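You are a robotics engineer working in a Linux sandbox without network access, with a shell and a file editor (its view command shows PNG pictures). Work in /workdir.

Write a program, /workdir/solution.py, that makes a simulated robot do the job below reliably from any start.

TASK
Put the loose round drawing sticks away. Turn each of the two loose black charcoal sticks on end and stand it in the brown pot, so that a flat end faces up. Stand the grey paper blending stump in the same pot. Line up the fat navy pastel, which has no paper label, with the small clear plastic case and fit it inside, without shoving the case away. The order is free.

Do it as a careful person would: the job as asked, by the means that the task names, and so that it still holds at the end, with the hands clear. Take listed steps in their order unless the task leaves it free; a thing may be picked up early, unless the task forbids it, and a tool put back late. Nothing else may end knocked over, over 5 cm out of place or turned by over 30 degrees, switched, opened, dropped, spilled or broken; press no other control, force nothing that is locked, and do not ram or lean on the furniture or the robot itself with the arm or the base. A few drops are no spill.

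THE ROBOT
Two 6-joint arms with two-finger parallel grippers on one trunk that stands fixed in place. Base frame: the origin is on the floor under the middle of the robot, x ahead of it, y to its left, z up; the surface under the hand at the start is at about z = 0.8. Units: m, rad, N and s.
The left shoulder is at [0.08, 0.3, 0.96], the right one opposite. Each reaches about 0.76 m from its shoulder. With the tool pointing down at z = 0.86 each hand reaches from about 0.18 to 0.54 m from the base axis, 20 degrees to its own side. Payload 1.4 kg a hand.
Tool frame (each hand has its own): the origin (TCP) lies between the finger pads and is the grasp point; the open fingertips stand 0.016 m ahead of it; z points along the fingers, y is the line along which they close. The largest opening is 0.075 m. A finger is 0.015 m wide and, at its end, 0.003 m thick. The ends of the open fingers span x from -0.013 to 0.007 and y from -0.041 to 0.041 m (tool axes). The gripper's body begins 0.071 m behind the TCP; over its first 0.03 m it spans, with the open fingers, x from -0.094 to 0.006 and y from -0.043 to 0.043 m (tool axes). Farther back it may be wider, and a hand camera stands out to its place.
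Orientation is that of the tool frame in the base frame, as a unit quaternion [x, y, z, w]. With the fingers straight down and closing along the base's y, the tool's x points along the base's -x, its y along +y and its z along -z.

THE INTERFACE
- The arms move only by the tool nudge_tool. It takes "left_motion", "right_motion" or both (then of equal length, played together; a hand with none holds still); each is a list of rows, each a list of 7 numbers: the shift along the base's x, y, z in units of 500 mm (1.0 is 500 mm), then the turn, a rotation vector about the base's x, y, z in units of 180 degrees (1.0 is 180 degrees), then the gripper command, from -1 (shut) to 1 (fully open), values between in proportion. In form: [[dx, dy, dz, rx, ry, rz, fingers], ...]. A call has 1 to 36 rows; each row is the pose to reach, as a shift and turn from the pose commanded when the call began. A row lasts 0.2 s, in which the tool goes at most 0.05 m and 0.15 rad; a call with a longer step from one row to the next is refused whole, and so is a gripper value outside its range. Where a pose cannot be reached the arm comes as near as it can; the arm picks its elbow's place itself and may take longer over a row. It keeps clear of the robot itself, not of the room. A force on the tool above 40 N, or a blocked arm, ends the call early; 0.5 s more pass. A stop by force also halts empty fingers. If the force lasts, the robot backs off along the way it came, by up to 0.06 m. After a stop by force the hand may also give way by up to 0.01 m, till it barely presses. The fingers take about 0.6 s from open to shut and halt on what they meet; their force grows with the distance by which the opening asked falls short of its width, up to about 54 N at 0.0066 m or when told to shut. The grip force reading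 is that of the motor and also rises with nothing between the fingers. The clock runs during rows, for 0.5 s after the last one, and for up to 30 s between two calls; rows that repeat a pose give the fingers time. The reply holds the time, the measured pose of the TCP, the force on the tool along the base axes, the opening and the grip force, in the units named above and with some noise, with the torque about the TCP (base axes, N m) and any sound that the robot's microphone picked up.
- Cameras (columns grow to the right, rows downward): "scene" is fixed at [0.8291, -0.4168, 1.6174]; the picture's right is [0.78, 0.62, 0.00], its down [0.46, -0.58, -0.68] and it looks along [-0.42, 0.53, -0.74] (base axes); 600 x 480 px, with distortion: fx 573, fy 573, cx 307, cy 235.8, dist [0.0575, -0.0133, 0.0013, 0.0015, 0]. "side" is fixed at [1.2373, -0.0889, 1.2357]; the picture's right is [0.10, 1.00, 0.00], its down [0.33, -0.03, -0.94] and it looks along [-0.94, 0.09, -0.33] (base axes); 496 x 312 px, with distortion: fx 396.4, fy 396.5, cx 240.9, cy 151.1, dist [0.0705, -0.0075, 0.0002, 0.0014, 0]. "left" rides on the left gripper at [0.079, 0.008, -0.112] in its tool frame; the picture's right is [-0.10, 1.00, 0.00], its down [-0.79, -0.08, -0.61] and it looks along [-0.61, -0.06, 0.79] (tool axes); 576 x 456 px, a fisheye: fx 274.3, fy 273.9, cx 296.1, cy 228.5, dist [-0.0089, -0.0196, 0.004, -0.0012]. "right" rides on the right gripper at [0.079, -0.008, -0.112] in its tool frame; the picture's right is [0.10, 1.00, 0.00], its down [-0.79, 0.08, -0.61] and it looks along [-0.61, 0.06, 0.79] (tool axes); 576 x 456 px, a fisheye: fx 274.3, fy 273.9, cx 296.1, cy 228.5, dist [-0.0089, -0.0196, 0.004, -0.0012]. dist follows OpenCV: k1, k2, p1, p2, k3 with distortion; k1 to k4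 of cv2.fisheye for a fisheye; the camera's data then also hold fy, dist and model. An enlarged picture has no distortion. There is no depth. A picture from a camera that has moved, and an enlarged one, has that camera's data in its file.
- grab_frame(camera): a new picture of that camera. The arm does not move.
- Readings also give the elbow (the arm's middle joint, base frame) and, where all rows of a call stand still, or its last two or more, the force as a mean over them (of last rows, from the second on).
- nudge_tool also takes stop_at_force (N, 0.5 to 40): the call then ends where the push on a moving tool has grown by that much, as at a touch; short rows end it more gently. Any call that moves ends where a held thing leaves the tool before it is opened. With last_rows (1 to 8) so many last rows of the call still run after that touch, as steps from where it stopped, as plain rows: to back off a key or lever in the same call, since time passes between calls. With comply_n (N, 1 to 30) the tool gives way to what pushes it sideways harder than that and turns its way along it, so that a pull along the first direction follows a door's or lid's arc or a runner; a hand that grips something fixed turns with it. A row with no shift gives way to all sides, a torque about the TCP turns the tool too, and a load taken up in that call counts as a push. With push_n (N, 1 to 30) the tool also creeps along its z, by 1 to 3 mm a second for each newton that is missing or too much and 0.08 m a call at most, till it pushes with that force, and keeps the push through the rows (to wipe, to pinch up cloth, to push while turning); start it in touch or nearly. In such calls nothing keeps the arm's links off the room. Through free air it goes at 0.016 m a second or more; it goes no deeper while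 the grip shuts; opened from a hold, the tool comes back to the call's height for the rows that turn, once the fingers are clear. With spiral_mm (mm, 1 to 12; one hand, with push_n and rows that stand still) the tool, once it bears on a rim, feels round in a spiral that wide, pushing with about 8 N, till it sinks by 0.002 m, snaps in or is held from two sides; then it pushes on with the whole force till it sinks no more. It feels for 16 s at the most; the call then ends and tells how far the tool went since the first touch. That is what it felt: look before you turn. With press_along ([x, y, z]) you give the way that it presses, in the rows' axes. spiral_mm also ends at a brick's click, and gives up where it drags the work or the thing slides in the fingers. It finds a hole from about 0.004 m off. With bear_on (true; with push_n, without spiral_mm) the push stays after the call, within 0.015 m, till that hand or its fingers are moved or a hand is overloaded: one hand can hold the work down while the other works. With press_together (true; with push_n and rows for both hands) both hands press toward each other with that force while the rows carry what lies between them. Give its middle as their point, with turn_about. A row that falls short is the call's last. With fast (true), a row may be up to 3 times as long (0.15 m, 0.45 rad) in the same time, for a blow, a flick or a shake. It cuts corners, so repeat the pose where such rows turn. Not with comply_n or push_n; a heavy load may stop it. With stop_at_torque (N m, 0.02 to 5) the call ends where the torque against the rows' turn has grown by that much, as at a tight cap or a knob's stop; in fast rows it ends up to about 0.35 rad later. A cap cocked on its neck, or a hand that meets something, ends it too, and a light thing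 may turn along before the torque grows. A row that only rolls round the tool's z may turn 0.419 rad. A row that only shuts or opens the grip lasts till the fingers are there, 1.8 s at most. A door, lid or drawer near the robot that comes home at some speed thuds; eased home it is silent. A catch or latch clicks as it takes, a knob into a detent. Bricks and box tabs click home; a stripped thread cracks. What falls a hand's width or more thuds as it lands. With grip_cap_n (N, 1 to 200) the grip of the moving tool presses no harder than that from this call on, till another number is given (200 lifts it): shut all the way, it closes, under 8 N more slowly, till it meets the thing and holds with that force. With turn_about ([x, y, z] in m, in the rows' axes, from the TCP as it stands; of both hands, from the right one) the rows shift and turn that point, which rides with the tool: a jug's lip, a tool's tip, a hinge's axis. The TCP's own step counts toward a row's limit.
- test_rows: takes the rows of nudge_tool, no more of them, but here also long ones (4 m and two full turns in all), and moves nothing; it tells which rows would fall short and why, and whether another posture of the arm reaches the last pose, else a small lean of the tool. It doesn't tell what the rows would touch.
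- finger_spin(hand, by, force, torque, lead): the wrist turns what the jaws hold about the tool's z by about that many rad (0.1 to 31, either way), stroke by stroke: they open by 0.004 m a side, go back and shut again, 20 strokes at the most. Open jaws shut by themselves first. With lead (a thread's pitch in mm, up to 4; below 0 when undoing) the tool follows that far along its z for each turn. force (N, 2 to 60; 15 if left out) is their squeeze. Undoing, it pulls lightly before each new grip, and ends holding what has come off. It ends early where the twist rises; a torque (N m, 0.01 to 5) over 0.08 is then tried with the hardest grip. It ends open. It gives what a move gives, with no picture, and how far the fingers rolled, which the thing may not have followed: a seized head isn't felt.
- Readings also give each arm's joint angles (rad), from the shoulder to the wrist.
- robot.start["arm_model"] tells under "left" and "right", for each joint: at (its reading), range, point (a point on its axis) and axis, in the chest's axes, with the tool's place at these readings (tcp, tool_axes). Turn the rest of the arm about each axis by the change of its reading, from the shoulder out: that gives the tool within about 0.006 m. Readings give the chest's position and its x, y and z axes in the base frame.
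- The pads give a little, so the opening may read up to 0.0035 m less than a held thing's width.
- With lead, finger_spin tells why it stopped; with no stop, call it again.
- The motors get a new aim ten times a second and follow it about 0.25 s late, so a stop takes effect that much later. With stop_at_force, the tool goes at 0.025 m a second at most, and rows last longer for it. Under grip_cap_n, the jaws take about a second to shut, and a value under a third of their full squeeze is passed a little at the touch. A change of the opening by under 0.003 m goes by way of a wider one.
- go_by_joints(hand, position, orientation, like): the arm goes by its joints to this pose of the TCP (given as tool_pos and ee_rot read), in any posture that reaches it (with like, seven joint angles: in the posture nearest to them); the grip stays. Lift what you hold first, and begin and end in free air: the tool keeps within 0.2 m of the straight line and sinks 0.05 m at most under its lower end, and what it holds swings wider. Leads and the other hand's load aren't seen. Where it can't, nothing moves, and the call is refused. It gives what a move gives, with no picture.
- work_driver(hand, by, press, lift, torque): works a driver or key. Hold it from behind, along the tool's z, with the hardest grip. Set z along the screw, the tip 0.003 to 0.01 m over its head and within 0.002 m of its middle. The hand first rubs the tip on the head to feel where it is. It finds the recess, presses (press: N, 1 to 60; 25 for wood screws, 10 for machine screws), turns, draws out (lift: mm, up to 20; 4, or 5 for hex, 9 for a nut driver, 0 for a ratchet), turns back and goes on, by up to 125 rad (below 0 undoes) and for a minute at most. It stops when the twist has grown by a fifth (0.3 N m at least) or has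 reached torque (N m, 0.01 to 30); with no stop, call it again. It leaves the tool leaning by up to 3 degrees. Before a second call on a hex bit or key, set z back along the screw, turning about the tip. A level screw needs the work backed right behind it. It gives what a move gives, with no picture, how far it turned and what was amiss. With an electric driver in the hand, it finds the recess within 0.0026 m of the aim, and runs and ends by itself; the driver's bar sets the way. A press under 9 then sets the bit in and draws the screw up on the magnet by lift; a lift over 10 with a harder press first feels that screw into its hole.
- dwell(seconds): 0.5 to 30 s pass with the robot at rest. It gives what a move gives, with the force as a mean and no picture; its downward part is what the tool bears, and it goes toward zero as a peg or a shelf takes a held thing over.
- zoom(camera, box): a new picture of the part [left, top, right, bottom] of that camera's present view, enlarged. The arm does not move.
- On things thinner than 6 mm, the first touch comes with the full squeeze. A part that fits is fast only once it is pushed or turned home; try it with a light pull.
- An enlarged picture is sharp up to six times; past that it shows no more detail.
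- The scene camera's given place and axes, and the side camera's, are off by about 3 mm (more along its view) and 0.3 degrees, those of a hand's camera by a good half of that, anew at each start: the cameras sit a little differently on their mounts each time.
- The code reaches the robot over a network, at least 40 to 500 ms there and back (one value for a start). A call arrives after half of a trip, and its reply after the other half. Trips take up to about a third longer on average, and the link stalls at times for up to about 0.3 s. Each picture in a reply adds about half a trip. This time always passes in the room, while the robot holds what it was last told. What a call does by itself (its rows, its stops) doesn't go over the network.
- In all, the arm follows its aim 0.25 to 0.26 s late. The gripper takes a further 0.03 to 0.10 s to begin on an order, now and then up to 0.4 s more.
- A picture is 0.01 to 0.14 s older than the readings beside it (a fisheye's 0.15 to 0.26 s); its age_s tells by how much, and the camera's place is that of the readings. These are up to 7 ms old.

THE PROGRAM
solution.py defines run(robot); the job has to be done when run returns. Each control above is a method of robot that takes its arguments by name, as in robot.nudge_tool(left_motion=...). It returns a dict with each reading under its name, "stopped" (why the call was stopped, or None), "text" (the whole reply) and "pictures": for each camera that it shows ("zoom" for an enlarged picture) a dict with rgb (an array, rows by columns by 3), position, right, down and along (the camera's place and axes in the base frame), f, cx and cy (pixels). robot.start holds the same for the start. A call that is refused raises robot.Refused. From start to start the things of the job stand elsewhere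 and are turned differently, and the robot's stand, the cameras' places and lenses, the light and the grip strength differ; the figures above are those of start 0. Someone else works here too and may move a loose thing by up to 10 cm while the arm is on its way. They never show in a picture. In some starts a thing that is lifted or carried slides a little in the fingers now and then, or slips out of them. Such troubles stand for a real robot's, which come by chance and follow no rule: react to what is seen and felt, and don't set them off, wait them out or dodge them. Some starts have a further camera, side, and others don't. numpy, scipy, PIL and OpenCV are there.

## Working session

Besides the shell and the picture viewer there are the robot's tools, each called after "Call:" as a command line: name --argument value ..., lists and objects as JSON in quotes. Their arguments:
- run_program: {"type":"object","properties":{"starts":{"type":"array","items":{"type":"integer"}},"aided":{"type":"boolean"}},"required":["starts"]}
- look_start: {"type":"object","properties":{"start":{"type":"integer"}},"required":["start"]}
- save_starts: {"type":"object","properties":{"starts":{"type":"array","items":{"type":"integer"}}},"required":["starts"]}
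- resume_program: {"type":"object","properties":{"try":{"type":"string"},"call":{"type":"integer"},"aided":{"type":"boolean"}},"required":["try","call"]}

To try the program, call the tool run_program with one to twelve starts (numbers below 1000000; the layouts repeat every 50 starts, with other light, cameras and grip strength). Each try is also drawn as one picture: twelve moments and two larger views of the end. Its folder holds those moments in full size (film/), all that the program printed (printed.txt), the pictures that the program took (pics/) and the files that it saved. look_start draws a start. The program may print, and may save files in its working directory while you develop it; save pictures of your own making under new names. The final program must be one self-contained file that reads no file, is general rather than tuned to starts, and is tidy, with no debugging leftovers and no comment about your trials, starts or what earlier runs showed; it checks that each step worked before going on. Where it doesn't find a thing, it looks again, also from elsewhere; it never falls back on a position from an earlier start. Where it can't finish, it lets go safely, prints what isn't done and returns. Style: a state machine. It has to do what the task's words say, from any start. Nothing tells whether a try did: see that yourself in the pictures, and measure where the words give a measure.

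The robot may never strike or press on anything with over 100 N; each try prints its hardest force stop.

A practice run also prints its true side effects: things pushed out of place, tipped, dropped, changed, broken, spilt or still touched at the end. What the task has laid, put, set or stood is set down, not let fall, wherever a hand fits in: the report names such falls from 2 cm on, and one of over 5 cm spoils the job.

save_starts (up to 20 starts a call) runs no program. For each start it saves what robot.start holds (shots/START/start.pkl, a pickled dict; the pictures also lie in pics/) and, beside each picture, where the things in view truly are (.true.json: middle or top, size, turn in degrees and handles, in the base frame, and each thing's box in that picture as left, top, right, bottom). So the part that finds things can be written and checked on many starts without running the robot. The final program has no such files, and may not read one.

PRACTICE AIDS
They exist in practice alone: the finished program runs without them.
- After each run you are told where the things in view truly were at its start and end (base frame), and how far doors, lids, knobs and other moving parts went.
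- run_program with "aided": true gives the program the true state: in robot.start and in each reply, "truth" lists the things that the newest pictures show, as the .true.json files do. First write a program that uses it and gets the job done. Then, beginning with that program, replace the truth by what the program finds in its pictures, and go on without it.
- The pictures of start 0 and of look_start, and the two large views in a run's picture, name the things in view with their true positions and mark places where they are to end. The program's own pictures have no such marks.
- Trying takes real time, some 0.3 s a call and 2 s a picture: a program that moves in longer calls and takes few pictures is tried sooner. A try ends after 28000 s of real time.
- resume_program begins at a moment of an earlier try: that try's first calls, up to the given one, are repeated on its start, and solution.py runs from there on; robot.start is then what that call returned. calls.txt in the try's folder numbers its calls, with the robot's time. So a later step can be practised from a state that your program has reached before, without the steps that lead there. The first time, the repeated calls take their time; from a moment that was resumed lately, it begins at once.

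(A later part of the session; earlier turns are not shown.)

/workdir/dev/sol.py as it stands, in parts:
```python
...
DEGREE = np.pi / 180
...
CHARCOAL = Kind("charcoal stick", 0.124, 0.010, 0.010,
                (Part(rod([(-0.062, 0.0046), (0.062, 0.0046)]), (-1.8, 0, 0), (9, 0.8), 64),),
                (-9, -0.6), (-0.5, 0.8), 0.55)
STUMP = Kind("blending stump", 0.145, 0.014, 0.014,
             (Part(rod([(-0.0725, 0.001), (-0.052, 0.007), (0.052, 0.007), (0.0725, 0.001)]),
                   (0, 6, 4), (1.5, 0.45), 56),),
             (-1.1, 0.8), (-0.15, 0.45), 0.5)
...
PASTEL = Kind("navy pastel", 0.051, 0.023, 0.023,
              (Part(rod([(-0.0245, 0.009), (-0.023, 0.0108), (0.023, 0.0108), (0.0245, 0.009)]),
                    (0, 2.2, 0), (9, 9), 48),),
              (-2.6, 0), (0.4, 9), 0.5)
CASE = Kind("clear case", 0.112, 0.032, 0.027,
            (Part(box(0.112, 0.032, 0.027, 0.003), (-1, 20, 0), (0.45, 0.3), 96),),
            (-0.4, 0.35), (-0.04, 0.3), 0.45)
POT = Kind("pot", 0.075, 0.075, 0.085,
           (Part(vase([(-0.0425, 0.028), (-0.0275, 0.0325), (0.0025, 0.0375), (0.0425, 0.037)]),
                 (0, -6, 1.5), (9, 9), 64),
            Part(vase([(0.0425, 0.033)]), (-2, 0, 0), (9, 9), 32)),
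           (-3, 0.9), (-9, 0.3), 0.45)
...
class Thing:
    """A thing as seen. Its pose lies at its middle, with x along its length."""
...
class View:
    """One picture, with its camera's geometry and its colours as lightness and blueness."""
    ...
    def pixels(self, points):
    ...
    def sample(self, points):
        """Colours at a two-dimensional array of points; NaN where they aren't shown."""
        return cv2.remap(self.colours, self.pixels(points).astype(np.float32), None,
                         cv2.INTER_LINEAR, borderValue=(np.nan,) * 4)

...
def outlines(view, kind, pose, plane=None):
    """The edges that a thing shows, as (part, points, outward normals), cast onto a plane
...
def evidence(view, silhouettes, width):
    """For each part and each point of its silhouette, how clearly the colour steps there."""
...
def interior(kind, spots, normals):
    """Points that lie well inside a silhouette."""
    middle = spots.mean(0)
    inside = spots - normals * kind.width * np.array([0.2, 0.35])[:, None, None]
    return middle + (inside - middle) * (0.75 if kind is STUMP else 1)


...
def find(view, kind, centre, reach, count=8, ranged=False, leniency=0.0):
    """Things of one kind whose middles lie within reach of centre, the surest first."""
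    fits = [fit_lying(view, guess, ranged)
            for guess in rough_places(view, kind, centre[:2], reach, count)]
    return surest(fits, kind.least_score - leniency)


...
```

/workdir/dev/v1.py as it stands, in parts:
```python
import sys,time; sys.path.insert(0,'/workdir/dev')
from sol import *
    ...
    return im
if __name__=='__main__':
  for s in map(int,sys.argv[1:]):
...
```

```bash
cd /workdir; cat src/c_arm.py src/d_plan.py; cat dev/hook.py
```

```text
# -------------------------------------------------------------------- the arms

SHOULDERS = {"left": np.array([0.06, 0.3, 0.96]), "right": np.array([0.06, -0.3, 0.96])}
SHOULDER_LINK, UPPER_ARM, FOREARM, WRIST_LINK = 0.02, 0.264, 0.2522, 0.074
ELBOW_BEND = 0.2404  # the elbow's reading when the arm is straight
WRIST_TO_TOOL = np.array([0.044, 0.0, 0.1663])
JOINT_LOW = np.array([-2.5, -1.536, 0.0, -1.536, -1.536, -2.059])
JOINT_HIGH = np.array([2.5, 2.059, 3.054, 1.536, 1.536, 2.059])
FULL_GAP = 0.075
GRIP_FORCE = 20
FINGER_OUTLINE = [(0.006, 0.016), (-0.0055, 0.016), (-0.018, 0.0), (-0.028, -0.01),
                  (-0.037, -0.02), (-0.052, -0.03), (-0.066, -0.04), (-0.092, -0.052),
                  (0.006, -0.052), (0.006, -0.02), (0.006, 0.0)]
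HAND_BODY = np.array([*product((-0.094, -0.044, 0.006), (-0.043, 0.043), (-0.071, -0.1)),
                      *product((0.062, 0.096), (-0.025, 0.025), (-0.129, -0.095))])


def finger_points(gap):
    """Corner points of the two fingers in the tool frame, those of the tip first."""
    return np.array([[[x, side * (gap / 2 + thickness), z] for x, z in FINGER_OUTLINE
                      for thickness in (0, 0.003 + 0.06 * (0.016 - z))] for side in (-1, 1)])


def hand_points(gap):
    return np.concatenate([*finger_points(gap), HAND_BODY])


def tip_height(pose, gap):
    """How far the lowest corner of the fingertips is above the table."""
    return carry(pose, finger_points(gap)[:, :4].reshape(-1, 3))[..., 2].min(-1) - TABLE


def tool_pose(side, joints):
    """The tool's pose for six joint angles."""
    out = heading(joints[0])

    def along(angle):
        return np.sin(angle) * out + np.cos(angle) * UP

    pitch = joints[1:4].sum()
    wrist = (SHOULDERS[side] + SHOULDER_LINK * out + UPPER_ARM * along(joints[1])
             + FOREARM * along(joints[1] + joints[2] - ELBOW_BEND) + WRIST_LINK * along(pitch))
    z = np.cos(joints[4]) * along(pitch) + np.sin(joints[4]) * np.cross(UP, out)
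    unrolled = along(pitch + np.pi / 2)
    x = np.cos(joints[5]) * unrolled + np.sin(joints[5]) * np.cross(z, unrolled)
    pose = shift(wrist)
    pose[:3, :3] = np.column_stack([x, np.cross(z, x), z])
    return pose @ shift(WRIST_TO_TOOL)


def solve_joints(side, pose):
    """Joint angles for tool poses, and how much reach is left there (negative: too far)."""
    x, z = pose[..., :3, 0], pose[..., :3, 2]
    wrist = origin(pose @ shift(-WRIST_TO_TOOL)) - SHOULDERS[side]
    azimuth = np.arctan2(wrist[..., 1], wrist[..., 0])
    out = heading(azimuth)
    pitch = np.arctan2((z * out).sum(-1), z[..., 2]) % (2 * np.pi)
    ahead = (wrist * out).sum(-1) - SHOULDER_LINK - WRIST_LINK * np.sin(pitch)
    above = wrist[..., 2] - WRIST_LINK * np.cos(pitch)
    span = np.hypot(ahead, above)
    elbow = np.arccos(np.clip((span**2 - UPPER_ARM**2 - FOREARM**2) / (2 * UPPER_ARM * FOREARM),
                              -1, 1))
    shoulder = (np.arctan2(ahead, above)
                - np.arctan2(FOREARM * np.sin(elbow), UPPER_ARM + FOREARM * np.cos(elbow)))
    unrolled = np.cos(pitch)[..., None] * out - np.sin(pitch)[..., None] * UP
    joints = np.stack([
        azimuth, shoulder, elbow + ELBOW_BEND, pitch - shoulder - elbow - ELBOW_BEND,
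        np.arcsin(np.clip((z * np.cross(UP, out)).sum(-1), -1, 1)),
        np.arctan2((x * np.cross(z, unrolled)).sum(-1), (x * unrolled).sum(-1))], -1)
    slack = np.minimum(joints - JOINT_LOW, JOINT_HIGH - joints).min(-1)
    return joints, np.minimum(UPPER_ARM + FOREARM - span, 0.12 * slack)


def spare_reach(side, *poses):
    return np.min([solve_joints(side, pose)[1] for pose in poses], 0)


def raised(pose, height):
    return shift(np.multiply.outer(height, UP)) @ pose


def straight(start, end, pace=0.02):
    """Rows from one pose to another along a line, at most pace apart."""
    way, spin = origin(end) - origin(start), turn_between(start, end)
    count = int(max(np.linalg.norm(way) / pace, np.linalg.norm(spin) / min(0.12, 6 * pace))) + 1
    return [shift(way * part) @ turn(spin * part, origin(start)) @ start
            for part in np.arange(1, count + 1) / count]


class Arm:
    """One arm. Its joints are soft and sticky, so every move is measured from where the
    tool has really got to, and exact poses are always approached from above."""

    def __init__(self, robot, side):
        self.robot, self.side = robot, side
        self.opening = FULL_GAP
        self.misread = 0.0  # how much too high the readings are, as last felt on the table
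        self.parked = False
        self.read(robot.start)

    def read(self, reply):
        self.reading = shift(reply[f"{self.side}_tool_pos"]) @ turn(
            Rotation.from_quat(reply[f"{self.side}_ee_rot"]).as_rotvec())
        self.gap = reply[f"{self.side}_finger_gap"]

    @property
    def pose(self):
        return raised(self.reading, -self.misread)

    def holds(self, kind):
        width = kind.length if kind is PASTEL else kind.width
        return self.opening == 0 and -0.0045 < self.gap - width < 0.004

    def play(self, path, rest=1):
        """Go through these poses; False if the move was cut short."""
        self.parked = False
        path, start = list(path) + list(path[-1:]) * rest, self.pose
        for first in range(0, len(path), 36):
            rows = [[*map(float, (origin(pose) - origin(start)) / 0.5),
                     *map(float, turn_between(start, pose) / np.pi),
                     float(2 * self.opening / FULL_GAP - 1)] for pose in path[first:first + 36]]
            reply = self.robot.nudge_tool(**{f"{self.side}_motion": rows}, grip_cap_n=GRIP_FORCE)
            self.read(reply)
            if reply["stopped"]:
                return False
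            start = path[first + len(rows) - 1]
        return True

    def go(self, *poses, pace=0.02):
        stops = [self.pose, *poses]
        return self.play([row for start, end in zip(stops, poses)
                          for row in straight(start, end, pace)])

    def rise(self, height, pace=0.015):
        return self.go(raised(self.pose, height), pace=pace)

    def set_fingers(self, opening):
        self.opening = min(opening, FULL_GAP)
        self.play([self.pose], rest=0)

    def miss(self, pose, point=(0, 0, 0)):
        """From where a point of the tool frame is to where it would be at that pose."""
        return carry(pose, [point])[0] - carry(self.pose, [point])[0]

    def settle(self, pose, tolerance, point=(0, 0, 0)):
        """Come down onto a pose, and do so again while a point of the tool frame misses it."""
        for _ in range(3):
            if not self.go(raised(pose, 0.016), pose, pace=0.008):
                return False
            if np.linalg.norm(self.miss(pose, point) * [1, 1, 0.5]) < tolerance:
                break
        return True

    def swing(self, pose, world=None, load=None):
        """Go far by turning the joints evenly, arching over what is in the way."""
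        start = solve_joints(self.side, self.pose)[0]
        end = solve_joints(self.side, raised(pose, 0.016))[0]
        points = hand_points(max(self.gap, self.opening))
        if load is not None:
            points = np.concatenate([points, load.surface[::6]])
        parts = np.linspace(0, 1, int(np.abs(end - start).max() / 0.09) + 8)
        for arch in np.arange(0, 0.4, 0.04):
            path = np.array([tool_pose(self.side, start + (end - start) * part
                                       - np.eye(6)[1] * arch * np.sin(np.pi * part))
                             for part in parts])
            if world is None or world.lets_pass(carry(path, points)):
                break
        stops = [self.pose, *path[1:]]
        rows = [row for a, b in zip(stops, stops[1:]) for row in straight(a, b, 0.04)]
        return self.play(rows + straight(path[-1], pose, 0.008))

    def park(self, world):
        """Go beside the table's work area, out of the scene camera's way."""
        if self.parked:
            return
        sign = np.sign(SHOULDERS[self.side][1])
        if tip_height(self.pose, self.gap) < 0.04:
            self.rise(0.06)
        self.misread, self.opening = 0.0, FULL_GAP / 2
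        self.parked = self.swing(shift([0.22, sign * 0.47, 0.95]) @ tool_axes(np.pi + sign * 0.8),
                                 world)

    def touch_table(self, pose):
        """Lower the fingertips onto the table at that pose, and so learn where the table is."""
        pose = raised(pose, -tip_height(pose, self.gap))
        aim = raised(pose, -0.004)
        self.go(raised(pose, 0.032), aim, pace=0.008)
        pressed = origin(self.pose)[2] - origin(aim)[2]
        for _ in range(5):
            before = origin(self.pose)[2]
            self.rise(-0.006)
            pressed += 0.006 - (before - origin(self.pose)[2])
            if pressed > 0.007 and before - origin(self.pose)[2] < 0.0025:
                break
        else:
            return False
        height = tip_height(self.pose, self.gap)
        if pressed > 0.012:
            self.rise(pressed - 0.009)
        self.misread += height
        return abs(self.misread) < 0.022

    def look(self):
        """A picture of the hand's camera, with the fingers blanked out."""
        view = View(self.robot.grab_frame(camera=self.side)["pictures"][self.side])
        view.eye = view.eye - UP * self.misread
        for finger in finger_points(self.gap):
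            view.hide(carry(self.pose, finger))
        return view


# -------------------------------------------------------------------- planning

HOVER = 0.045
STICKS = (CHARCOAL, STUMP)
GRIP_OFFSET = {CHARCOAL: 0.043, STUMP: 0.038, PASTEL: 0.0}  # from the middle, away from the foot
STICK_PINCH = (0.0, 0.0, 0.011)
PASTEL_PINCH = (-0.0015, 0.0, 0.0125)  # shallow, so that the fingertips fit into the case too
ROLLS = np.arange(-18, 19, 3) * DEGREE


class World:
    """What stands on the table: the known things, the tall dark lid, and other clutter."""
    CELL = 0.004
    LID_TOP, CLUTTER_TOP = TABLE + 0.05, TABLE + 0.025

    def __init__(self, view, edge, things):
        self.edge, self.things = edge, things
        grid = level_grid((0.5, 0), (0.45, 0.6), self.CELL, TABLE + 0.005)
        self.corner = grid[0, 0, :2]
        on_table = grid[..., 0] > edge + 0.02
        dark = np.all([view.sample(grid + UP * z)[..., 0] < view.dim for z in (0, 0.04)], 0)
        dark = cv2.morphologyEx(np.uint8(dark & on_table), cv2.MORPH_CLOSE, np.ones((3, 3)))
        self.to_lid = self.distances(cv2.morphologyEx(dark, cv2.MORPH_OPEN, np.ones((9, 9))))
        view = View(view.picture)
        for thing in things:
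            view.hide(thing.surface, margin=7)
        marks = (np.abs(contrast_map(view.sample(grid + UP * 0.008), 20)) > (0.35, 0.16)).any(-1)
        self.to_clutter = self.distances(marks & on_table)

    def distances(self, mask):
        return cv2.distanceTransform(np.uint8(mask == 0), cv2.DIST_L2, 5) * self.CELL

    def room_over(self, distances, top, points):
        cells = np.clip(np.round((points[..., :2] - self.corner) / self.CELL).astype(int),
                        0, np.subtract(distances.shape, 1))
        return np.maximum(distances[cells[..., 0], cells[..., 1]], points[..., 2] - top)

    def room(self, points, without=None):
        """How far sets of points keep from the lid and from the known things."""
        rooms = [np.maximum(thing.distance_to(points), points[..., 2] - TABLE - thing.kind.height)
                 for thing in self.things if thing is not without]
        return np.min([self.room_over(self.to_lid, self.LID_TOP, points), *rooms], (0, -1))

    def elbow_room(self, points):
        return self.room_over(self.to_clutter, self.CLUTTER_TOP, points).min(-1)

    def lets_pass(self, points):
        """Does a path keep as clear of everything as its ends allow?"""
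        room = np.minimum(self.room(points), points[..., 2].min(-1) - self.CLUTTER_TOP)
        steps = np.arange(len(room))
        wanted = np.minimum(room[0] + 0.004 * steps, room[-1] + 0.004 * steps[::-1])
        return (room >= np.minimum(wanted, 0.035) - 0.005).all()

    def one(self, kind):
        return next((thing for thing in self.things if thing.kind is kind), None)

    def swap(self, old, new=None):
        self.things = [thing for thing in self.things if thing is not old] + [new] * bool(new)


@dataclass
class Grasp:
    """A way to hold a thing: which of its ends is the foot, and how the tool leans."""
    side: str
    flip: float
    lean: float
    roll: float
    offset: float
    cost: float

    def pose(self, thing):
        return grasp_pose(thing.kind, thing.middle, thing.yaw + self.flip, self.lean, self.roll,
                          self.offset)

    def reachable_pose(self, thing):
        """The planned pose, leaned a little if the thing lies farther off than was thought."""
        less, aside = np.meshgrid(np.arange(0, 13, 1.5), np.arange(-9, 10, 1.5))
        poses = grasp_pose(thing.kind, thing.middle, np.full_like(less, thing.yaw + self.flip),
                           self.lean - less * DEGREE, self.roll + aside * DEGREE, self.offset)
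        lack = np.maximum(0, 0.004 - spare_reach(self.side, poses, raised(poses, 0.03)))
        return poses.reshape(-1, 4, 4)[np.argmin(np.hypot(less, 1.5 * aside) + 3000 * lack)]


@dataclass
class Plan:
    """A thing to fetch. With a stopover, it is first laid down where it can be gripped better."""
    thing: Thing
    grasp: Grasp
    cost: float
    stopover: Thing = None


def approach_gap(kind):
    return {PASTEL: FULL_GAP, CASE: PASTEL.length + 0.012}.get(kind, kind.width + 0.024)


def grasp_pose(kind, middle, yaw, lean, roll, offset):
    """The pastel is held by its ends, on the table as in the case. A stick is held from both
    sides, with the fingertips on the table and its foot toward the tool's x."""
    if kind not in STICKS:
        return pinned(tool_axes(yaw + np.pi / 2, lean, roll), PASTEL_PINCH, middle)
    pose = pinned(tool_axes(yaw, lean, roll), STICK_PINCH, middle - offset * heading(yaw))
    return raised(pose, -tip_height(pose, kind.width))


def shortfall(value, enough):
    return np.maximum(0, 1 - value / enough)**2


def awkwardness(world, side, poses, gap, without):
    """The cost of coming down to these poses: by reach, by neighbours, by the table's edge."""
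    spare = spare_reach(side, poses, raised(poses, HOVER + 0.01))
    points = carry(poses, hand_points(gap))
    room = world.room(points, without)
    inward = carry(poses, finger_points(gap)[:, 1])[..., 0].min(-1) - world.edge
    cost = (2 * shortfall(spare, 0.02) + 10 * shortfall(room, 0.014)
            + 3 * shortfall(world.elbow_room(points), 0.01)
            + np.minimum(3 * shortfall(inward, 0.012), 9))
    return np.where((spare > 0.003) & (room > -0.003), cost, np.inf)


def grasps(world, side, thing, leans, best_lean, offset=0.0):
    """The best grasp of a thing for each of its ends and each lean, the cheapest first."""
    flip, lean, roll = np.meshgrid((0, np.pi), np.multiply(leans, DEGREE), ROLLS, indexing="ij")
    poses = grasp_pose(thing.kind, thing.middle, thing.yaw + flip, lean, roll, offset)
    cost = (awkwardness(world, side, poses, approach_gap(thing.kind), thing)
            + (roll / DEGREE / (10 if thing.kind in STICKS else 5))**2
            + ((lean / DEGREE - best_lean) / (20 if thing.kind is PASTEL else 10))**2)
    best = [(*index, np.argmin(cost[index])) for index in np.ndindex(cost.shape[:2])]
    return sorted((Grasp(side, flip[i], lean[i], roll[i], offset, cost[i])
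                   for i in best if np.isfinite(cost[i])), key=lambda grasp: grasp.cost)


def case_grasp(world, side):
    """How a hand would hold the pastel once it lies in the case; None if out of reach."""
    return next(iter(grasps(world, side, world.one(CASE), range(-36, 1, 4), -8)), None)


def foot_of(held):
    return carry(held.pose, [[held.kind.length / 2, 0, 0]])[0]


def pot_poses(world, side, held, pot, slot):
    """Tool poses from which to see the pot, to enter it and to stand a held stick in it.

    The first two sticks get to lean to either side, out of the way of the fingers. The tool
    points nearly level, and the less it is pitched down, the farther it reaches."""
    way = pot.middle - SHOULDERS[side]
    azimuth = np.arctan2(way[1], way[0])
    out, aside = heading(azimuth), heading(azimuth + np.pi / 2) * {0: 1, 1: -1}.get(slot, 0)
    upright = np.arctan2(held.pose[2, 0], held.pose[0, 0])
    rim, bottom = pot.middle + UP * POT.height / 2, pot.middle + UP * (FLOOR - POT.height / 2)

    def first_within_reach(options):
        pitch, place = map(np.array, zip(*options))
        poses = pinned(turn(np.cross(UP, aside) * 7 * DEGREE)
                       @ tool_axes(np.full_like(pitch, azimuth + np.pi), pitch - np.pi / 2),
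                       foot_of(held), place)
        points = carry(poses, HAND_BODY)
        fine = ((spare_reach(side, poses) > 0.005) & (world.room(points) > 0.012)
                & (points[..., 2].min(-1) > world.CLUTTER_TOP))
        return (poses[np.argmax(fine)], np.argmax(fine)) if fine.any() else (None, None)

    tilts = np.arange(-3, 13, 1.5) * DEGREE
    pitches = [(max(upright - tilt, 8 * DEGREE), ahead)
               for tilt, ahead in [*zip(tilts, -0.03 * tilts), (tilts[-1], -0.012)]]
    seated, strain = first_within_reach([(pitch, bottom + 0.008 * aside + ahead * out)
                                         for pitch, ahead in pitches])
    if seated is None:
        return None
    pitch, ahead = pitches[strain]
    entry, _ = first_within_reach([
        (max(pitch - less, 0), rim + 0.018 * UP + 0.005 * aside + (ahead - 0.02 * less) * out)
        for less in np.arange(0, 22, 3) * DEGREE])
    lookout, _ = first_within_reach([(pitch, rim + 0.025 * UP - 0.085 * out)
                                     for pitch in np.arange(32, 10, -3) * DEGREE])
    if entry is None or lookout is None:
        return None
    return lookout, entry, seated, 0.4 * strain


def as_gripped(pose, thing, grasp):
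    """A thing in the tool frame, with its x toward its foot, once the fingers have centred it."""
    local = np.linalg.inv(pose) @ thing.pose @ turn(grasp.flip * UP)
    if thing.kind is PASTEL:
        return Thing(PASTEL, shift(origin(local) * [1, 0, 1]) @ turn(np.pi / 2 * UP))
    pitch = np.arctan2(local[2, 0], local[0, 0])
    return Thing(thing.kind, shift(origin(local) * [1, 0, 1]) @ turn([0, -pitch, 0]))


def direct_plans(world, thing, slot):
    """Ways to take a thing straight to where it belongs."""
    for side in SHOULDERS:
        if thing.kind is PASTEL:
            seat = case_grasp(world, side)
            for grasp in grasps(world, side, thing, range(-30, 16, 5), 0)[:1] if seat else ():
                yield Plan(thing, grasp, grasp.cost + seat.cost)
            continue
        for grasp in grasps(world, side, thing, (14, 18, 22), 22, GRIP_OFFSET[thing.kind])[:3]:
            held = as_gripped(grasp.pose(thing), thing, grasp)
            poses = pot_poses(world, side, held, world.one(POT), slot)
            if poses:
                yield Plan(thing, grasp, grasp.cost + poses[-1])


def stopovers(world, thing):
    """Free places for a thing, from which one hand or the other can grip it well."""
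    kind = thing.kind
    x, y, yaw = np.meshgrid(np.arange(world.edge + 0.04, 0.56, 0.025), np.arange(-0.3, 0.4, 0.03),
                            np.arange(0, 2 * np.pi, 15 * DEGREE))
    middle = np.stack([x, y, np.full_like(x, TABLE + kind.height / 2)], -1).reshape(-1, 3)
    yaw = yaw.reshape(-1)
    body = middle[:, None] + heading(yaw)[:, None] * np.linspace(-0.5, 0.5, 9)[:, None] * kind.length
    cost = (10 * shortfall(world.room(body, thing), 0.045)
            + 6 * shortfall(world.elbow_room(body), 0.03)
            + 10 * shortfall(body[..., 0].min(-1) - world.edge, 0.06)
            + 6 * np.linalg.norm(middle - thing.middle, axis=1))
    poses = grasp_pose(kind, middle, yaw, np.full_like(yaw, 0 if kind is PASTEL else 22 * DEGREE),
                       np.zeros_like(yaw), GRIP_OFFSET[kind])
    for side in SHOULDERS:
        total = cost + awkwardness(world, side, poses, approach_gap(kind), thing) + 2 * shortfall(
            spare_reach(side, poses), 0.05)
        for i in np.argsort(total)[:60:6]:
            if np.isfinite(total[i]):
                yield total[i], Thing.on_table(kind, middle[i], yaw[i])


def stopover_plans(world, thing, slot):
    """Ways to lay a thing down elsewhere first, for a better grip or for the other hand."""
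    leans = range(-30, 21, 5)
    picks = {side: grasps(world, side, thing, leans, 10) for side in SHOULDERS}
    for cost, stopover in sorted(stopovers(world, thing), key=lambda option: option[0]):
        world.swap(thing, stopover)
        onward = min((plan.cost for plan in direct_plans(world, stopover, slot)), default=np.inf)
        lays = {side: grasps(world, side, stopover, leans, 10) for side in SHOULDERS}
        world.swap(stopover, thing)
        for side in SHOULDERS:
            for pick, lay in product(picks[side], lays[side]):
                if pick.lean == lay.lean and np.isfinite(onward):
                    place = Thing.on_table(thing.kind, stopover.middle, stopover.yaw + lay.flip)
                    yield Plan(thing, pick, 4 + cost + onward + (pick.cost + lay.cost) / 2, place)


def best_plan(world, thing, slot):
    plans = list(direct_plans(world, thing, slot))
    if not any(plan.cost < 9 for plan in plans):
        plans += stopover_plans(world, thing, slot)
    return min(plans, key=lambda plan: plan.cost, default=None)




# ======================= development hook (not part of the final program)
import pickle as _pk, time as _time, traceback as _tb, sys as _sys
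_LOG=open('log.txt','w'); _EV=[]; _S={'truth':[], 't':0,'n':0,'job':None,'npic':0}
_N={CHARCOAL:'charcoal stick',STUMP:'paper blending stump',PASTEL:'fat pastel',CASE:'clear pastel case',POT:'brush water pot'}
def L(*a): print(*a,file=_LOG,flush=True)
def mm(v): return ','.join('%.0f'%(1000*x) for x in v)
def mm1(v): return ','.join('%.1f'%(1000*x) for x in v)
def _true(kind,at):
    c=[t for t in _S['truth'] if t['name']==_N[kind] and 'centre' in t]
    return min(c,key=lambda t:np.linalg.norm(np.array(t['centre'])-at),default=None)
def _ts(kind,at):
    t=_true(kind,at)
    return '' if t is None else ' T[%s %s y%.0f t%s]'%(kind.name[:2],mm(t['centre']),t.get('yaw',0),t.get('tilt',t.get('tilt_deg','')))
def TH(t): return 'None' if t is None else '%s %s y%.0f s%.2f'%(t.kind.name[:2],mm(t.middle),t.yaw/DEGREE,t.score)
class _R:
    def __init__(s,r): s._r=r; s.start=r.start; s.Refused=r.Refused; _S['truth']=r.start.get('truth',[])
    def __getattr__(s,n):
        f=getattr(s._r,n)
        def g(**k):
            r=f(**k); _S['n']+=1
            if r.get('truth'): _S['truth']=r['truth']
            _S['t']=r.get('time',_S['t'])
            for p in r.get('pictures',{}).values(): p['n']=_S['n']
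            if r.get('stopped'): L('   STOPPED',r['stopped']); print('STOP',_S['n'],r['stopped'][:80])
            if 'sound' in r or 'heard' in r.get('text',''): L('   SOUND',r.get('sound'),r['text'][-120:])
            return r
        return g
def _wrap(owner,name,after):
    f=getattr(owner,name)
    def g(*a,**k):
        r=f(*a,**k)
        try: after(r,*a,**k)
        except Exception: L('hook error',_tb.format_exc()[-300:])
        return r
    setattr(owner,name,g)
def _ev(tag,view,things,**k):
    _EV.append(dict(tag=tag,pic=view.picture,eye=view.eye,nan=np.packbits(np.isnan(view.colours[...,0])),things=[(t.kind.name,t.pose,t.score) for t in things if t],truth=_S['truth'],**k))
class _G:
    def __getattr__(s,n): return globals()[n]
    def __setattr__(s,n,v): globals()[n]=v
_M=_G()
def _a(r,view,exp,*a,**k):
    L('  near #%d'%view.picture['n'],TH(r),'d',mm1(r.middle-exp.middle) if r else '',_ts(exp.kind,exp.middle)); _ev('near',view,[r],exp=(exp.kind.name,exp.pose))
_wrap(_M,'near',_a)
_fh=follow_held
def follow_held(view,pose,held):
    v0=View(view.picture); v0.eye=view.eye; v0.colours=view.colours.copy()
    r=_fh(view,pose,held); w=Thing(r.kind,pose@r.pose,r.score); t=_true(r.kind,w.middle); o=''
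    if t: o=' true-in-tool '+mm((np.array(t['centre'])-origin(pose))@pose[:3,:3])+' wt%.0f'%(np.arcsin(abs(w.pose[2,0]))/DEGREE)
    L('  held #%d'%view.picture['n'],mm1(held.middle),'->',mm1(r.middle),'b%.0f->%.0f'%tuple(np.arctan2(h.pose[2,0],np.hypot(h.pose[0,0],h.pose[1,0]))/DEGREE for h in (held,r)),'s%.2f'%r.score,o,_ts(r.kind,w.middle))
    _ev('held',v0,[w],tool=pose,exp=(held.kind.name,held.pose)); return r
def _a(r,view,exp,*a,**k):
    L('  pot #%d'%view.picture['n'],TH(r),'d',mm(r.middle-exp.middle) if r else '','tilt',np.round(r.pose[:2,2]/DEGREE,1) if r else '',_ts(POT,exp.middle)); _ev('pot',view,[r],exp=(exp.kind.name,exp.pose))
_wrap(_M,'sight_pot',_a)
_wrap(_M,'has_gained',lambda r,a,b:(L('  gained',r),_EV.append(dict(tag='gain',a=np.float16(a),b=np.float16(b),r=r))))
def _held():
    j=_S['job']; o=''
    if j.held is not None and j.plan:
        at=carry(j.arm.pose,[j.held.middle])[0]; o=_ts(j.held.kind,at)+_ts(POT if j.held.kind in STICKS else CASE,at)
    return o
def _a(r,arm,pose,*a,**k): L('  swing' if not a or not isinstance(a[0],float) else '  settle','#%d'%_S['n'],arm.side[0],r,'to',mm(origin(pose)),'miss',mm1(arm.miss(pose)),'gap%.1f'%(1000*arm.gap))
_wrap(Arm,'swing',_a); _wrap(Arm,'settle',_a)
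_wrap(Arm,'touch_table',lambda r,arm,pose:L('  touch #%d'%_S['n'],r,'misread %.1f'%(1000*arm.misread),'miss',mm1(arm.miss(pose))))
_sf=Arm.set_fingers
def _set(arm,o):
    b=_held() if o else ''; _sf(arm,o); L('  fingers #%d'%_S['n'],'%.0f gap %.1f'%(1000*o,1000*arm.gap),'at',mm(origin(arm.pose)),b,'=>',_held())
Arm.set_fingers=_set
_go=Arm.go
def _g(arm,*p,**k):
    r=_go(arm,*p,**k)
    if _sys._getframe(1).f_code.co_name not in ('settle','touch_table','rise') or _sys._getframe(2).f_code.co_name in('stand','fit_in') and _sys._getframe(1).f_code.co_name=='rise': L('  go #%d'%_S['n'],'miss',mm1(arm.miss(p[-1])),_held())
    return r
Arm.go=_g
_wrap(Job,'spot',lambda r,j,scene,kind,*a:L('  spot',kind.name[:2],' | '.join(TH(t) for t in r)))
_wrap(Job,'enlarge',lambda r,j,scene,p:_ev('zoom',r,[],at=p.mean(0)))
_wrap(Job,'grab',lambda r,j,c:_ev(c,r,[]))
def _st(name):
    f=getattr(Job,name)
    def g(j):
        _S['job']=j; L('%s #%d t=%.0f'%(name.upper(),_S['n'],_S['t'])); _S.setdefault('seq',[]).append(name[:2]); r=f(j)
        if name=='choose' and r is State.FETCH:
            p=j.plan; g=p.grasp; L('  plan',TH(p.thing),g.side,'b%.0f r%.0f cost %.1f'%(g.lean/DEGREE,g.roll/DEGREE,p.cost),'via '+TH(p.stopover) if p.stopover else '')
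        if name=='survey': L('  edge %.3f'%j.world.edge,'stood',len(j.stood),'boxed',j.boxed,'things',len(j.world.things))
        return r
    setattr(Job,name,g)
for _n in ('survey','choose','fetch','stand','fit_in','relocate','lay','finish'): _st(_n)
_run=run
def run(robot):
    try: _run(_R(robot))
    except Exception: L(_tb.format_exc()); print(_tb.format_exc()[-600:])
    finally:
        print(' '.join(s for s in _S.get('seq',[]) if s not in('su','ch')),'t=%.0f'%_S['t']); _pk.dump(_EV,open('ev.pkl','wb'))
```

```bash
cd /workdir; cat runs/009_start0/log.txt | cut -c1-200 | sed -n '150,270p' | grep -v -E "spot (po|ch|na|cl)|edge"; ls runs/009_start0/pics | head -80 | tr '\n' ' '
```

```text
  spot bl bl 351,213,807 y91 s0.77
CHOOSE #142 t=371
  plan bl 351,213,807 y91 s0.77 left b22 r0 cost 0.0 
FETCH #142 t=371
  swing #143 l True to 351,171,862 miss -0.5,1.8,-1.8 gap38.2
  near #144 None d   T[bl 345,214,807 y91 t0]
SURVEY #144 t=387
  swing #145 l True to 220,470,950 miss 1.2,-1.8,3.3 gap38.2
  spot bl bl 350,213,807 y91 s0.77
CHOOSE #150 t=394
  plan bl 350,213,807 y91 s0.77 left b22 r0 cost 0.0 
FETCH #150 t=394
  swing #151 l True to 351,171,862 miss -0.9,2.0,-3.1 gap38.2
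  near #152 None d   T[bl 345,214,807 y91 t0]
SURVEY #152 t=408
  swing #153 l True to 220,470,950 miss 0.7,-2.2,2.3 gap38.2
  spot bl bl 351,213,807 y91 s0.78
CHOOSE #158 t=416
  plan bl 351,213,807 y91 s0.78 left b22 r0 cost 0.0 
FETCH #158 t=416
  swing #159 l True to 351,171,862 miss -0.9,2.1,-1.8 gap38.2
  near #160 None d   T[bl 345,214,807 y91 t0]
SURVEY #160 t=430
  swing #161 l True to 220,470,950 miss 0.6,-2.3,1.6 gap38.2
  spot bl bl 351,213,807 y91 s0.76
CHOOSE #166 t=437
  plan bl 351,213,807 y91 s0.76 left b22 r0 cost 0.0 
FETCH #166 t=437
  swing #167 l True to 351,171,862 miss -0.6,2.5,-2.6 gap38.2
  near #168 None d   T[bl 345,214,807 y91 t0]
SURVEY #168 t=451
  swing #169 l True to 220,470,950 miss 0.7,-2.2,2.8 gap38.2
  spot bl bl 607,295,807 y180 s0.57
CHOOSE #177 t=458
  plan na 483,30,812 y59 s0.67 right b10 r3 cost 0.8 
FETCH #177 t=458
  swing #179 r True to 482,30,869 miss 0.0,-1.2,-2.9 gap74.9
  near #180 na 478,35,812 y60 s0.85 d -4.6,4.9,0.0  T[na 479,31,811 y58 t2]
  touch #182 True misread 0.6 miss -1.6,-0.5,5.0
  near #183 na 479,33,812 y58 s0.87 d 0.4,-1.8,0.0  T[na 479,31,811 y58 t2]
  settle #186 r True to 478,33,824 miss 0.7,0.1,2.7 gap74.9
  fingers #187 0 gap 50.9 at 476,32,820  =>  T[na 479,29,811 y58 t1] T[cl 469,-118,813 y-172 t0]
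FIT_IN #188 t=501
  swing #190 r True to 471,-115,868 miss -1.6,-2.9,-4.5 gap50.9
  held #191 -0.5,0.0,10.0 -> -0.5,1.4,13.0 b0->0 s0.64  true-in-tool -0,-1,8 wt2  T[na 472,-114,865 y-171 t19]
  near #191 cl 468,-114,814 y8 s0.72 d -3.5,3.2,0.0  T[cl 469,-118,813 y-172 t0]
  settle #194 r True to 467,-112,856 miss -0.4,-0.8,-3.5 gap50.9
  held #195 -0.5,1.4,13.0 -> -0.5,1.4,12.5 b0->0 s0.64  true-in-tool -2,-0,7 wt0  T[na 467,-114,853 y-172 t20]
  near #195 cl 468,-112,814 y8 s0.67 d -0.7,1.8,0.0  T[cl 469,-118,813 y-172 t0]
  go #196 miss -1.1,-0.2,-13.4  T[na 468,-113,835 y-172 t20] T[cl 469,-117,813 y-172 t1]
  go #197 miss 3.0,1.4,24.3  T[na 465,-114,869 y-172 t20] T[cl 469,-117,813 y-172 t0]
RELOCATE #197 t=527
  swing #199 r True to 482,30,879 miss -0.3,0.3,1.9 gap50.9
FIT_IN #201 t=540
  swing #203 r True to 470,-115,871 miss -0.4,-2.0,-6.8 gap50.9
  held #204 -0.5,1.4,12.5 -> -0.5,2.1,13.0 b0->0 s0.65  true-in-tool 0,-1,8 wt1  T[na 470,-114,870 y-171 t19]
  near #204 cl 468,-114,813 y8 s0.71 d -3.7,3.4,-0.4  T[cl 469,-117,813 y-172 t0]
  settle #207 r True to 466,-112,856 miss -0.2,-0.2,-0.6 gap50.9
  held #208 -0.5,2.1,13.0 -> -0.5,2.6,13.0 b0->0 s0.64  true-in-tool -1,-0,8 wt0  T[na 466,-114,849 y-171 t20]
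  near #208 cl 468,-112,814 y8 s0.63 d -0.1,1.3,0.4  T[cl 469,-117,813 y-172 t0]
  go #209 miss -1.3,0.1,-10.9  T[na 467,-114,833 y-171 t20] T[cl 469,-117,814 y-172 t1]
  fingers #210 63 gap 62.9 at 466,-111,840  T[na 467,-114,833 y-171 t20] T[cl 469,-117,814 y-172 t1] =>  T[na 464,-120,815 y-172 t80] T[cl 469,-118,813 y-172 t0]
  go #211 miss 4.0,0.5,21.3  T[na 464,-120,815 y-172 t80] T[cl 469,-118,813 y-172 t0]
  near #212 na 461,-113,816 y7 s0.83 d -7.1,-1.1,4.7  T[na 464,-120,815 y-172 t80]
  near #212 cl 467,-113,814 y7 s0.82 d -1.0,-0.6,0.0  T[cl 469,-118,813 y-172 t0]
SURVEY #212 t=570
  swing #213 r True to 220,-470,950 miss -2.7,-0.4,-9.0 gap37.4
  spot bl bl 606,295,807 y179 s0.55
CHOOSE #220 t=578
  plan bl 606,295,807 y179 s0.55 left b-20 r-3 cost 13.9 via bl 494,300,807 y90 s0.00
FETCH #220 t=578
  swing #221 l True to 603,295,863 miss -0.2,0.2,-5.7 gap38.2
  near #222 None d   T[bl 345,214,807 y91 t0]
SURVEY #222 t=595
  swing #223 l True to 220,470,950 miss -0.3,-0.4,5.6 gap38.2
  spot bl bl 351,213,807 y91 s0.77
CHOOSE #228 t=601
  plan bl 351,213,807 y91 s0.77 left b22 r0 cost 0.0 
FETCH #228 t=601
  swing #229 l True to 352,171,862 miss -0.2,2.4,-2.6 gap38.2
  near #230 None d   T[bl 345,214,807 y91 t0]
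SURVEY #230 t=616
  swing #231 l True to 220,470,950 miss 0.8,-2.5,2.5 gap38.2
000_left.json 000_left.png 000_right.json 000_right.png 000_scene.json 000_scene.png 000_side.json 000_side.png 004_scene.json 004_scene.png 005_zoom.json 005_zoom.png 006_zoom.json 006_zoom.png 007_zoom.json 007_zoom.png 009_zoom.json 009_zoom.png 012_left.json 012_left.png 017_left.json 017_left.png 021_left.json 021_left.png 024_left.json 024_left.png 028_left.json 028_left.png 038_scene.json 038_scene.png 039_zoom.json 039_zoom.png 040_zoom.json 040_zoom.png 041_zoom.json 041_zoom.png 043_zoom.json 043_zoom.png 046_left.json 046_left.png 052_left.json 052_left.png 056_left.json 056_left.png 059_left.json 059_left.png 061_left.json 061_left.png 070_scene.json 070_scene.png 071_zoom.json 071_zoom.png 072_zoom.json 072_zoom.png 073_zoom.json 073_zoom.png 074_zoom.json 074_zoom.png 077_left.json 077_left.png 080_scene.json 080_scene.png 081_zoom.json 081_zoom.png 082_zoom.json 082_zoom.png 083_zoom.json 083_zoom.png 084_zoom.json 084_zoom.png 087_left.json 087_left.png 090_scene.json 090_scene.png 091_zoom.json 091_zoom.png 092_zoom.json 092_zoom.png 093_zoom.json 093_zoom.png 
```

```bash
cd /workdir; cat dev/mont.py; cat dev/v1.py | head -50; cat > dev/e1.py <<'E'
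import sys,pickle,numpy as np,cv2
sys.path.insert(0,'/workdir/dev')
from sol import *
from mont import mont
K={k.name:k for k in (CHARCOAL,STUMP,PASTEL,CASE,POT)}
def load(run): return pickle.load(open('/workdir/runs/%s/ev.pkl'%run,'rb'))
def view_of(e):
    v=View(e['pic']); v.eye=e['eye']; m=np.unpackbits(e['nan'])[:v.colours[...,0].size].reshape(v.colours.shape[:2]).astype(bool); v.colours[m]=np.nan; return v
def draw(v,things,col=(0,255,0),img=None,S=2,gain=1):
    if img is None:
        img=cv2.resize(np.uint8(np.clip(v.picture['rgb'][...,::-1].astype(float)*gain,0,255)),None,fx=S,fy=S,interpolation=cv2.INTER_CUBIC)
    for t in things:
        for part,spots,n in outlines(v,t.kind,t.pose):
            for p in v.pixels(spots): cv2.circle(img,tuple(np.int32(np.round((p+.5)*S-.5))),1,col,-1)
    return img
def show(e,S=2,exp=True,gain=1):
    v=view_of(e); img=draw(v,[Thing(K[n],p,s) for n,p,s in e['things']],S=S,gain=gain)
    if exp and e['tag'] in('near','pot'): draw(v,[Thing(K[e['exp'][0]],e['exp'][1])],(0,0,255),img,S)
    return img
if __name__=='__main__':
    ev=load(sys.argv[1]); ns=[int(a) for a in sys.argv[2:]]; ims=[]
    for n in ns:
        es=[e for e in ev if e.get('pic',{}).get('n')==n]; img=show(es[0])
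        for e in es[1:]: draw(view_of(e),[Thing(K[n],p,s) for n,p,s in e['things']],(0,255,255),img)
        cv2.putText(img,str(n),(10,30),0,1,(0,0,255),2); ims.append(img)
    h=max(i.shape[0] for i in ims); w=max(i.shape[1] for i in ims); ims=[cv2.copyMakeBorder(i,0,h-i.shape[0],0,w-i.shape[1],0) for i in ims]
    c=1 if len(ims)==1 else 2 if len(ims)<=4 else 3
    while len(ims)%c: ims.append(np.zeros_like(ims[0]))
    out=np.vstack([np.hstack(ims[i:i+c]) for i in range(0,len(ims),c)]); f=min(1,1700/out.shape[1]); cv2.imwrite('/tmp/e.png',cv2.resize(out,None,fx=f,fy=f,interpolation=cv2.INTER_AREA))
E
python3 dev/e1.py 009_start0 59 18 91 212
```

```text
import sys,cv2,numpy as np
def mont(files,cols,out,scale=1.0,labels=None):
    ims=[cv2.imread(f) if isinstance(f,str) else f for f in files]
    h=max(i.shape[0] for i in ims); w=max(i.shape[1] for i in ims)
    rows=(len(ims)+cols-1)//cols
    M=np.zeros((rows*h,cols*w,3),np.uint8)
    for k,i in enumerate(ims):
        r,c=divmod(k,cols); M[r*h:r*h+i.shape[0],c*w:c*w+i.shape[1]]=i
        l=labels[k] if labels else (files[k] if isinstance(files[k],str) else str(k))
        cv2.putText(M,l[-40:],(c*w+5,r*h+18),0,0.55,(0,255,0),2)
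    if scale!=1: M=cv2.resize(M,None,fx=scale,fy=scale,interpolation=cv2.INTER_AREA if scale<1 else cv2.INTER_CUBIC)
    cv2.imwrite(out,M)
if __name__=='__main__':
    mont(sys.argv[4:],int(sys.argv[1]),sys.argv[3],float(sys.argv[2]))
import sys,time; sys.path.insert(0,'/workdir/dev')
from sol import *
import sol,pickle,glob,json
NAMES={CHARCOAL:'charcoal stick',STUMP:'paper blending stump',PASTEL:'fat pastel',CASE:'clear case',POT:'brush water pot'}
def truth(s):
    d={}
    for f in glob.glob(f'/workdir/shots/{s%50}/pics/*.true.json'):
        for t in json.load(open(f))['things']: d[(t['name'],tuple(t.get('centre',t.get('top'))))]=t
    return {k:[(np.array(key[1]),np.radians(t['yaw'])) for key,t in d.items() if key[0]==n] for k,n in NAMES.items()}
def report(v,T,kinds=NAMES):
    e=table_edge(v); o='%.2f '%e
    for k in kinds:
        c,r=((0.72,0.03),(0.22,0.3)) if k is POT else (((e+0.76)/2,0.0),((0.76-e)/2,0.42))
        fits=find(v,k,c,r,leniency=1)
        o+='|'+k.name[:2]+' '
        used=set()
        for p,y in T[k]:
            m=[i for i,t in enumerate(fits) if np.linalg.norm((t.middle-p)[:2])<0.03]
            if m:
                t=fits[m[0]]; used|=set(m); o+='%2.0f '%(100*t.score)
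            else: o+='-- '
        f=[t for i,t in enumerate(fits) if i not in used]
        o+='f%2.0f'%(100*f[0].score if f else 0)
    return o
def draw(v,things,im=None,scale=1):
    im=v.picture['rgb'][...,::-1].copy() if im is None else im
    im[np.isnan(v.colours[...,0])]//=2
    for t in things:
        col={CASE:(0,0,255),STUMP:(255,0,0),CHARCOAL:(0,255,255),PASTEL:(0,255,0),POT:(255,0,255)}[t.kind]
        for cue,sp,n in outlines(v,t.kind,t.pose):
            for p in v.pixels(sp): cv2.circle(im,np.int32(np.round(p)),0 if t.kind is not POT else 1,col,-1)
        u=v.pixels(t.middle); cv2.putText(im,'%.2f'%t.score,(int(u[0])+18,int(u[1])-18),0,0.5,col,1)
    return im
if __name__=='__main__':
  for s in map(int,sys.argv[1:]):
    v=View([d for d in pickle.load(open(f'runs/008_start{s}/data.pkl','rb'))['D'] if d['tag']=='scene'][0]['pic']); t0=time.time()
    print('%2d'%s,report(v,truth(s)),'%.1f'%(time.time()-t0))
```

View /tmp/e.png

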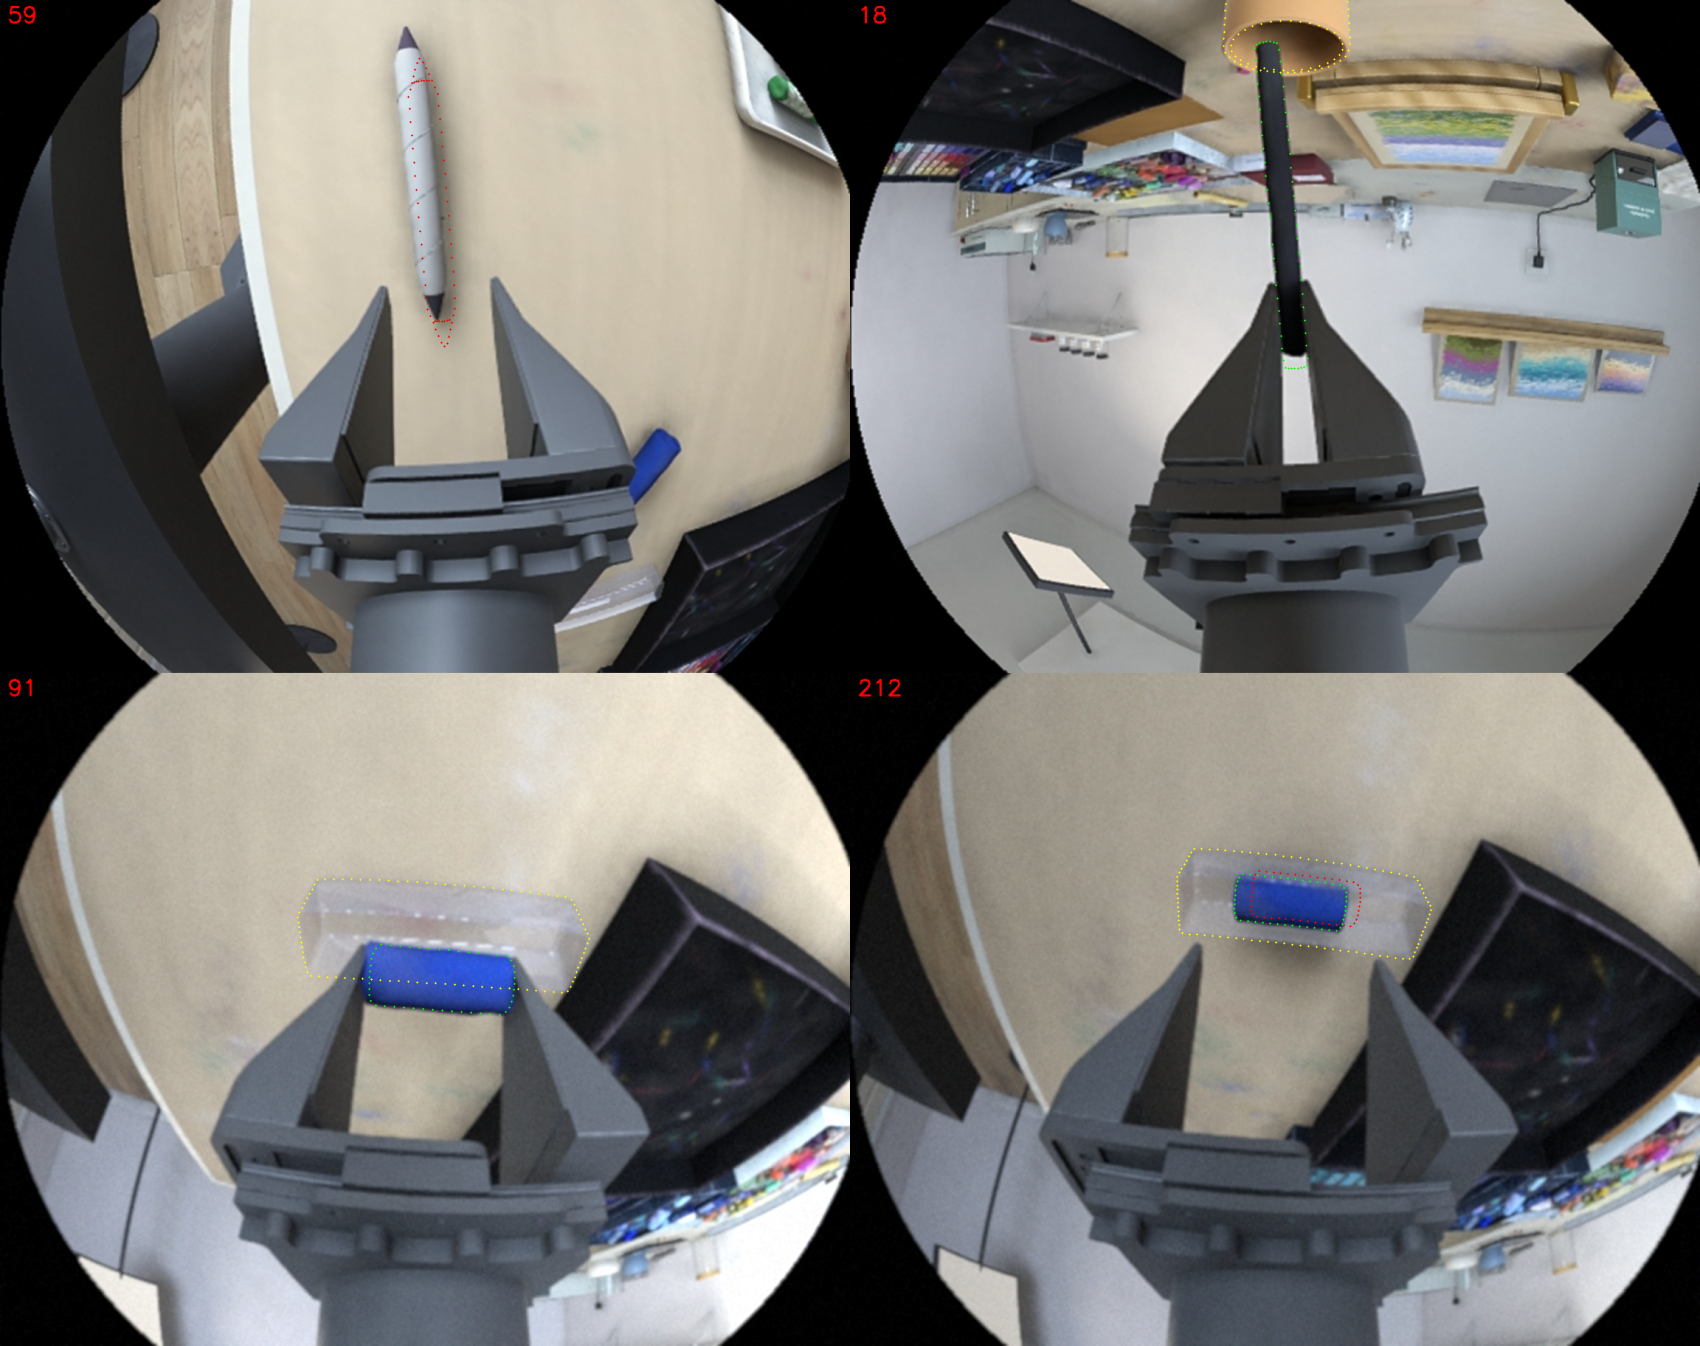

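```bash
cd /workdir; cat > /tmp/t1.py <<'E'
import sys; sys.path.insert(0,'/workdir/dev')
from e1 import *
ev=load('009_start0')
for e in ev:
    if e['tag']=='near' and e['pic']['n'] in (9,13,34,39,59,67,77,80):
        v=view_of(e); k=K[e['exp'][0]]; x=Thing(k,e['exp'][1])
        for r in (0,1):
            f=find(v,k,x.middle,(0.06,0.06),5,r,leniency=1)
            print(e['pic']['n'],k.name[:5],r,[(np.round(t.middle*1000).astype(int).tolist(),round(t.yaw/DEGREE),round(t.score,2)) for t in f[:2]])
        if e['pic']['n']==59:
            t=f[0]; img=draw(v,[t],S=3); cv2.imwrite('/tmp/e.png',img[:750,500:1200])
            sil=outlines(v,k,t.pose); 
            print([np.round(np.nanmean(s),2) for s in evidence(v,sil,0.001)])
            _,spots,normals=sil[0]
            inside = v.sample(interior(k, spots, normals)); around = v.sample(spots + normals * np.array([0.004, 0.008])[:, None, None])
            print(np.nanpercentile(inside.reshape(-1,2),[5,25,50,75,95],0)-np.nanmedian(around.reshape(-1,2),0))
E
python3 /tmp/t1.py
```

```text
9 charc 0 [([473, 171, 805], 108, 0.69)]
9 charc 1 [([473, 174, 791], 108, 0.96)]
13 charc 0 [([477, 172, 805], 108, 0.74)]
13 charc 1 [([477, 174, 798], 108, 0.98)]
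34 charc 0 [([395, 103, 805], 87, 0.71)]
34 charc 1 [([396, 106, 794], 87, 0.96)]
39 charc 0 [([399, 103, 805], 87, 0.72)]
39 charc 1 [([400, 105, 799], 86, 0.92)]
59 blend 0 [([345, 233, 807], 92, 0.28)]
59 blend 1 [([347, 228, 816], 93, 0.88)]
[np.float32(0.87), np.float32(0.96), np.float32(0.91)]
[[-0.19781682  0.15616644]
 [-0.06235766  0.16900315]
 [ 0.06436181  0.17406929]
 [ 0.15852475  0.17929912]
 [ 0.20891628  0.1833206 ]]
67 blend 0 [([346, 233, 807], 92, 0.3)]
67 blend 1 [([347, 228, 817], 92, 0.88)]
77 navy  0 [([472, 38, 812], 60, 0.86), ([415, -3, 812], 8, 0.0)]
77 navy  1 [([472, 38, 813], 60, 0.87), ([416, -3, 811], 5, 0.0)]
80 navy  0 [([473, 36, 812], 60, 0.78)]
80 navy  1 [([474, 35, 815], 60, 0.82), ([459, 19, 813], 45, 0.33)]
```

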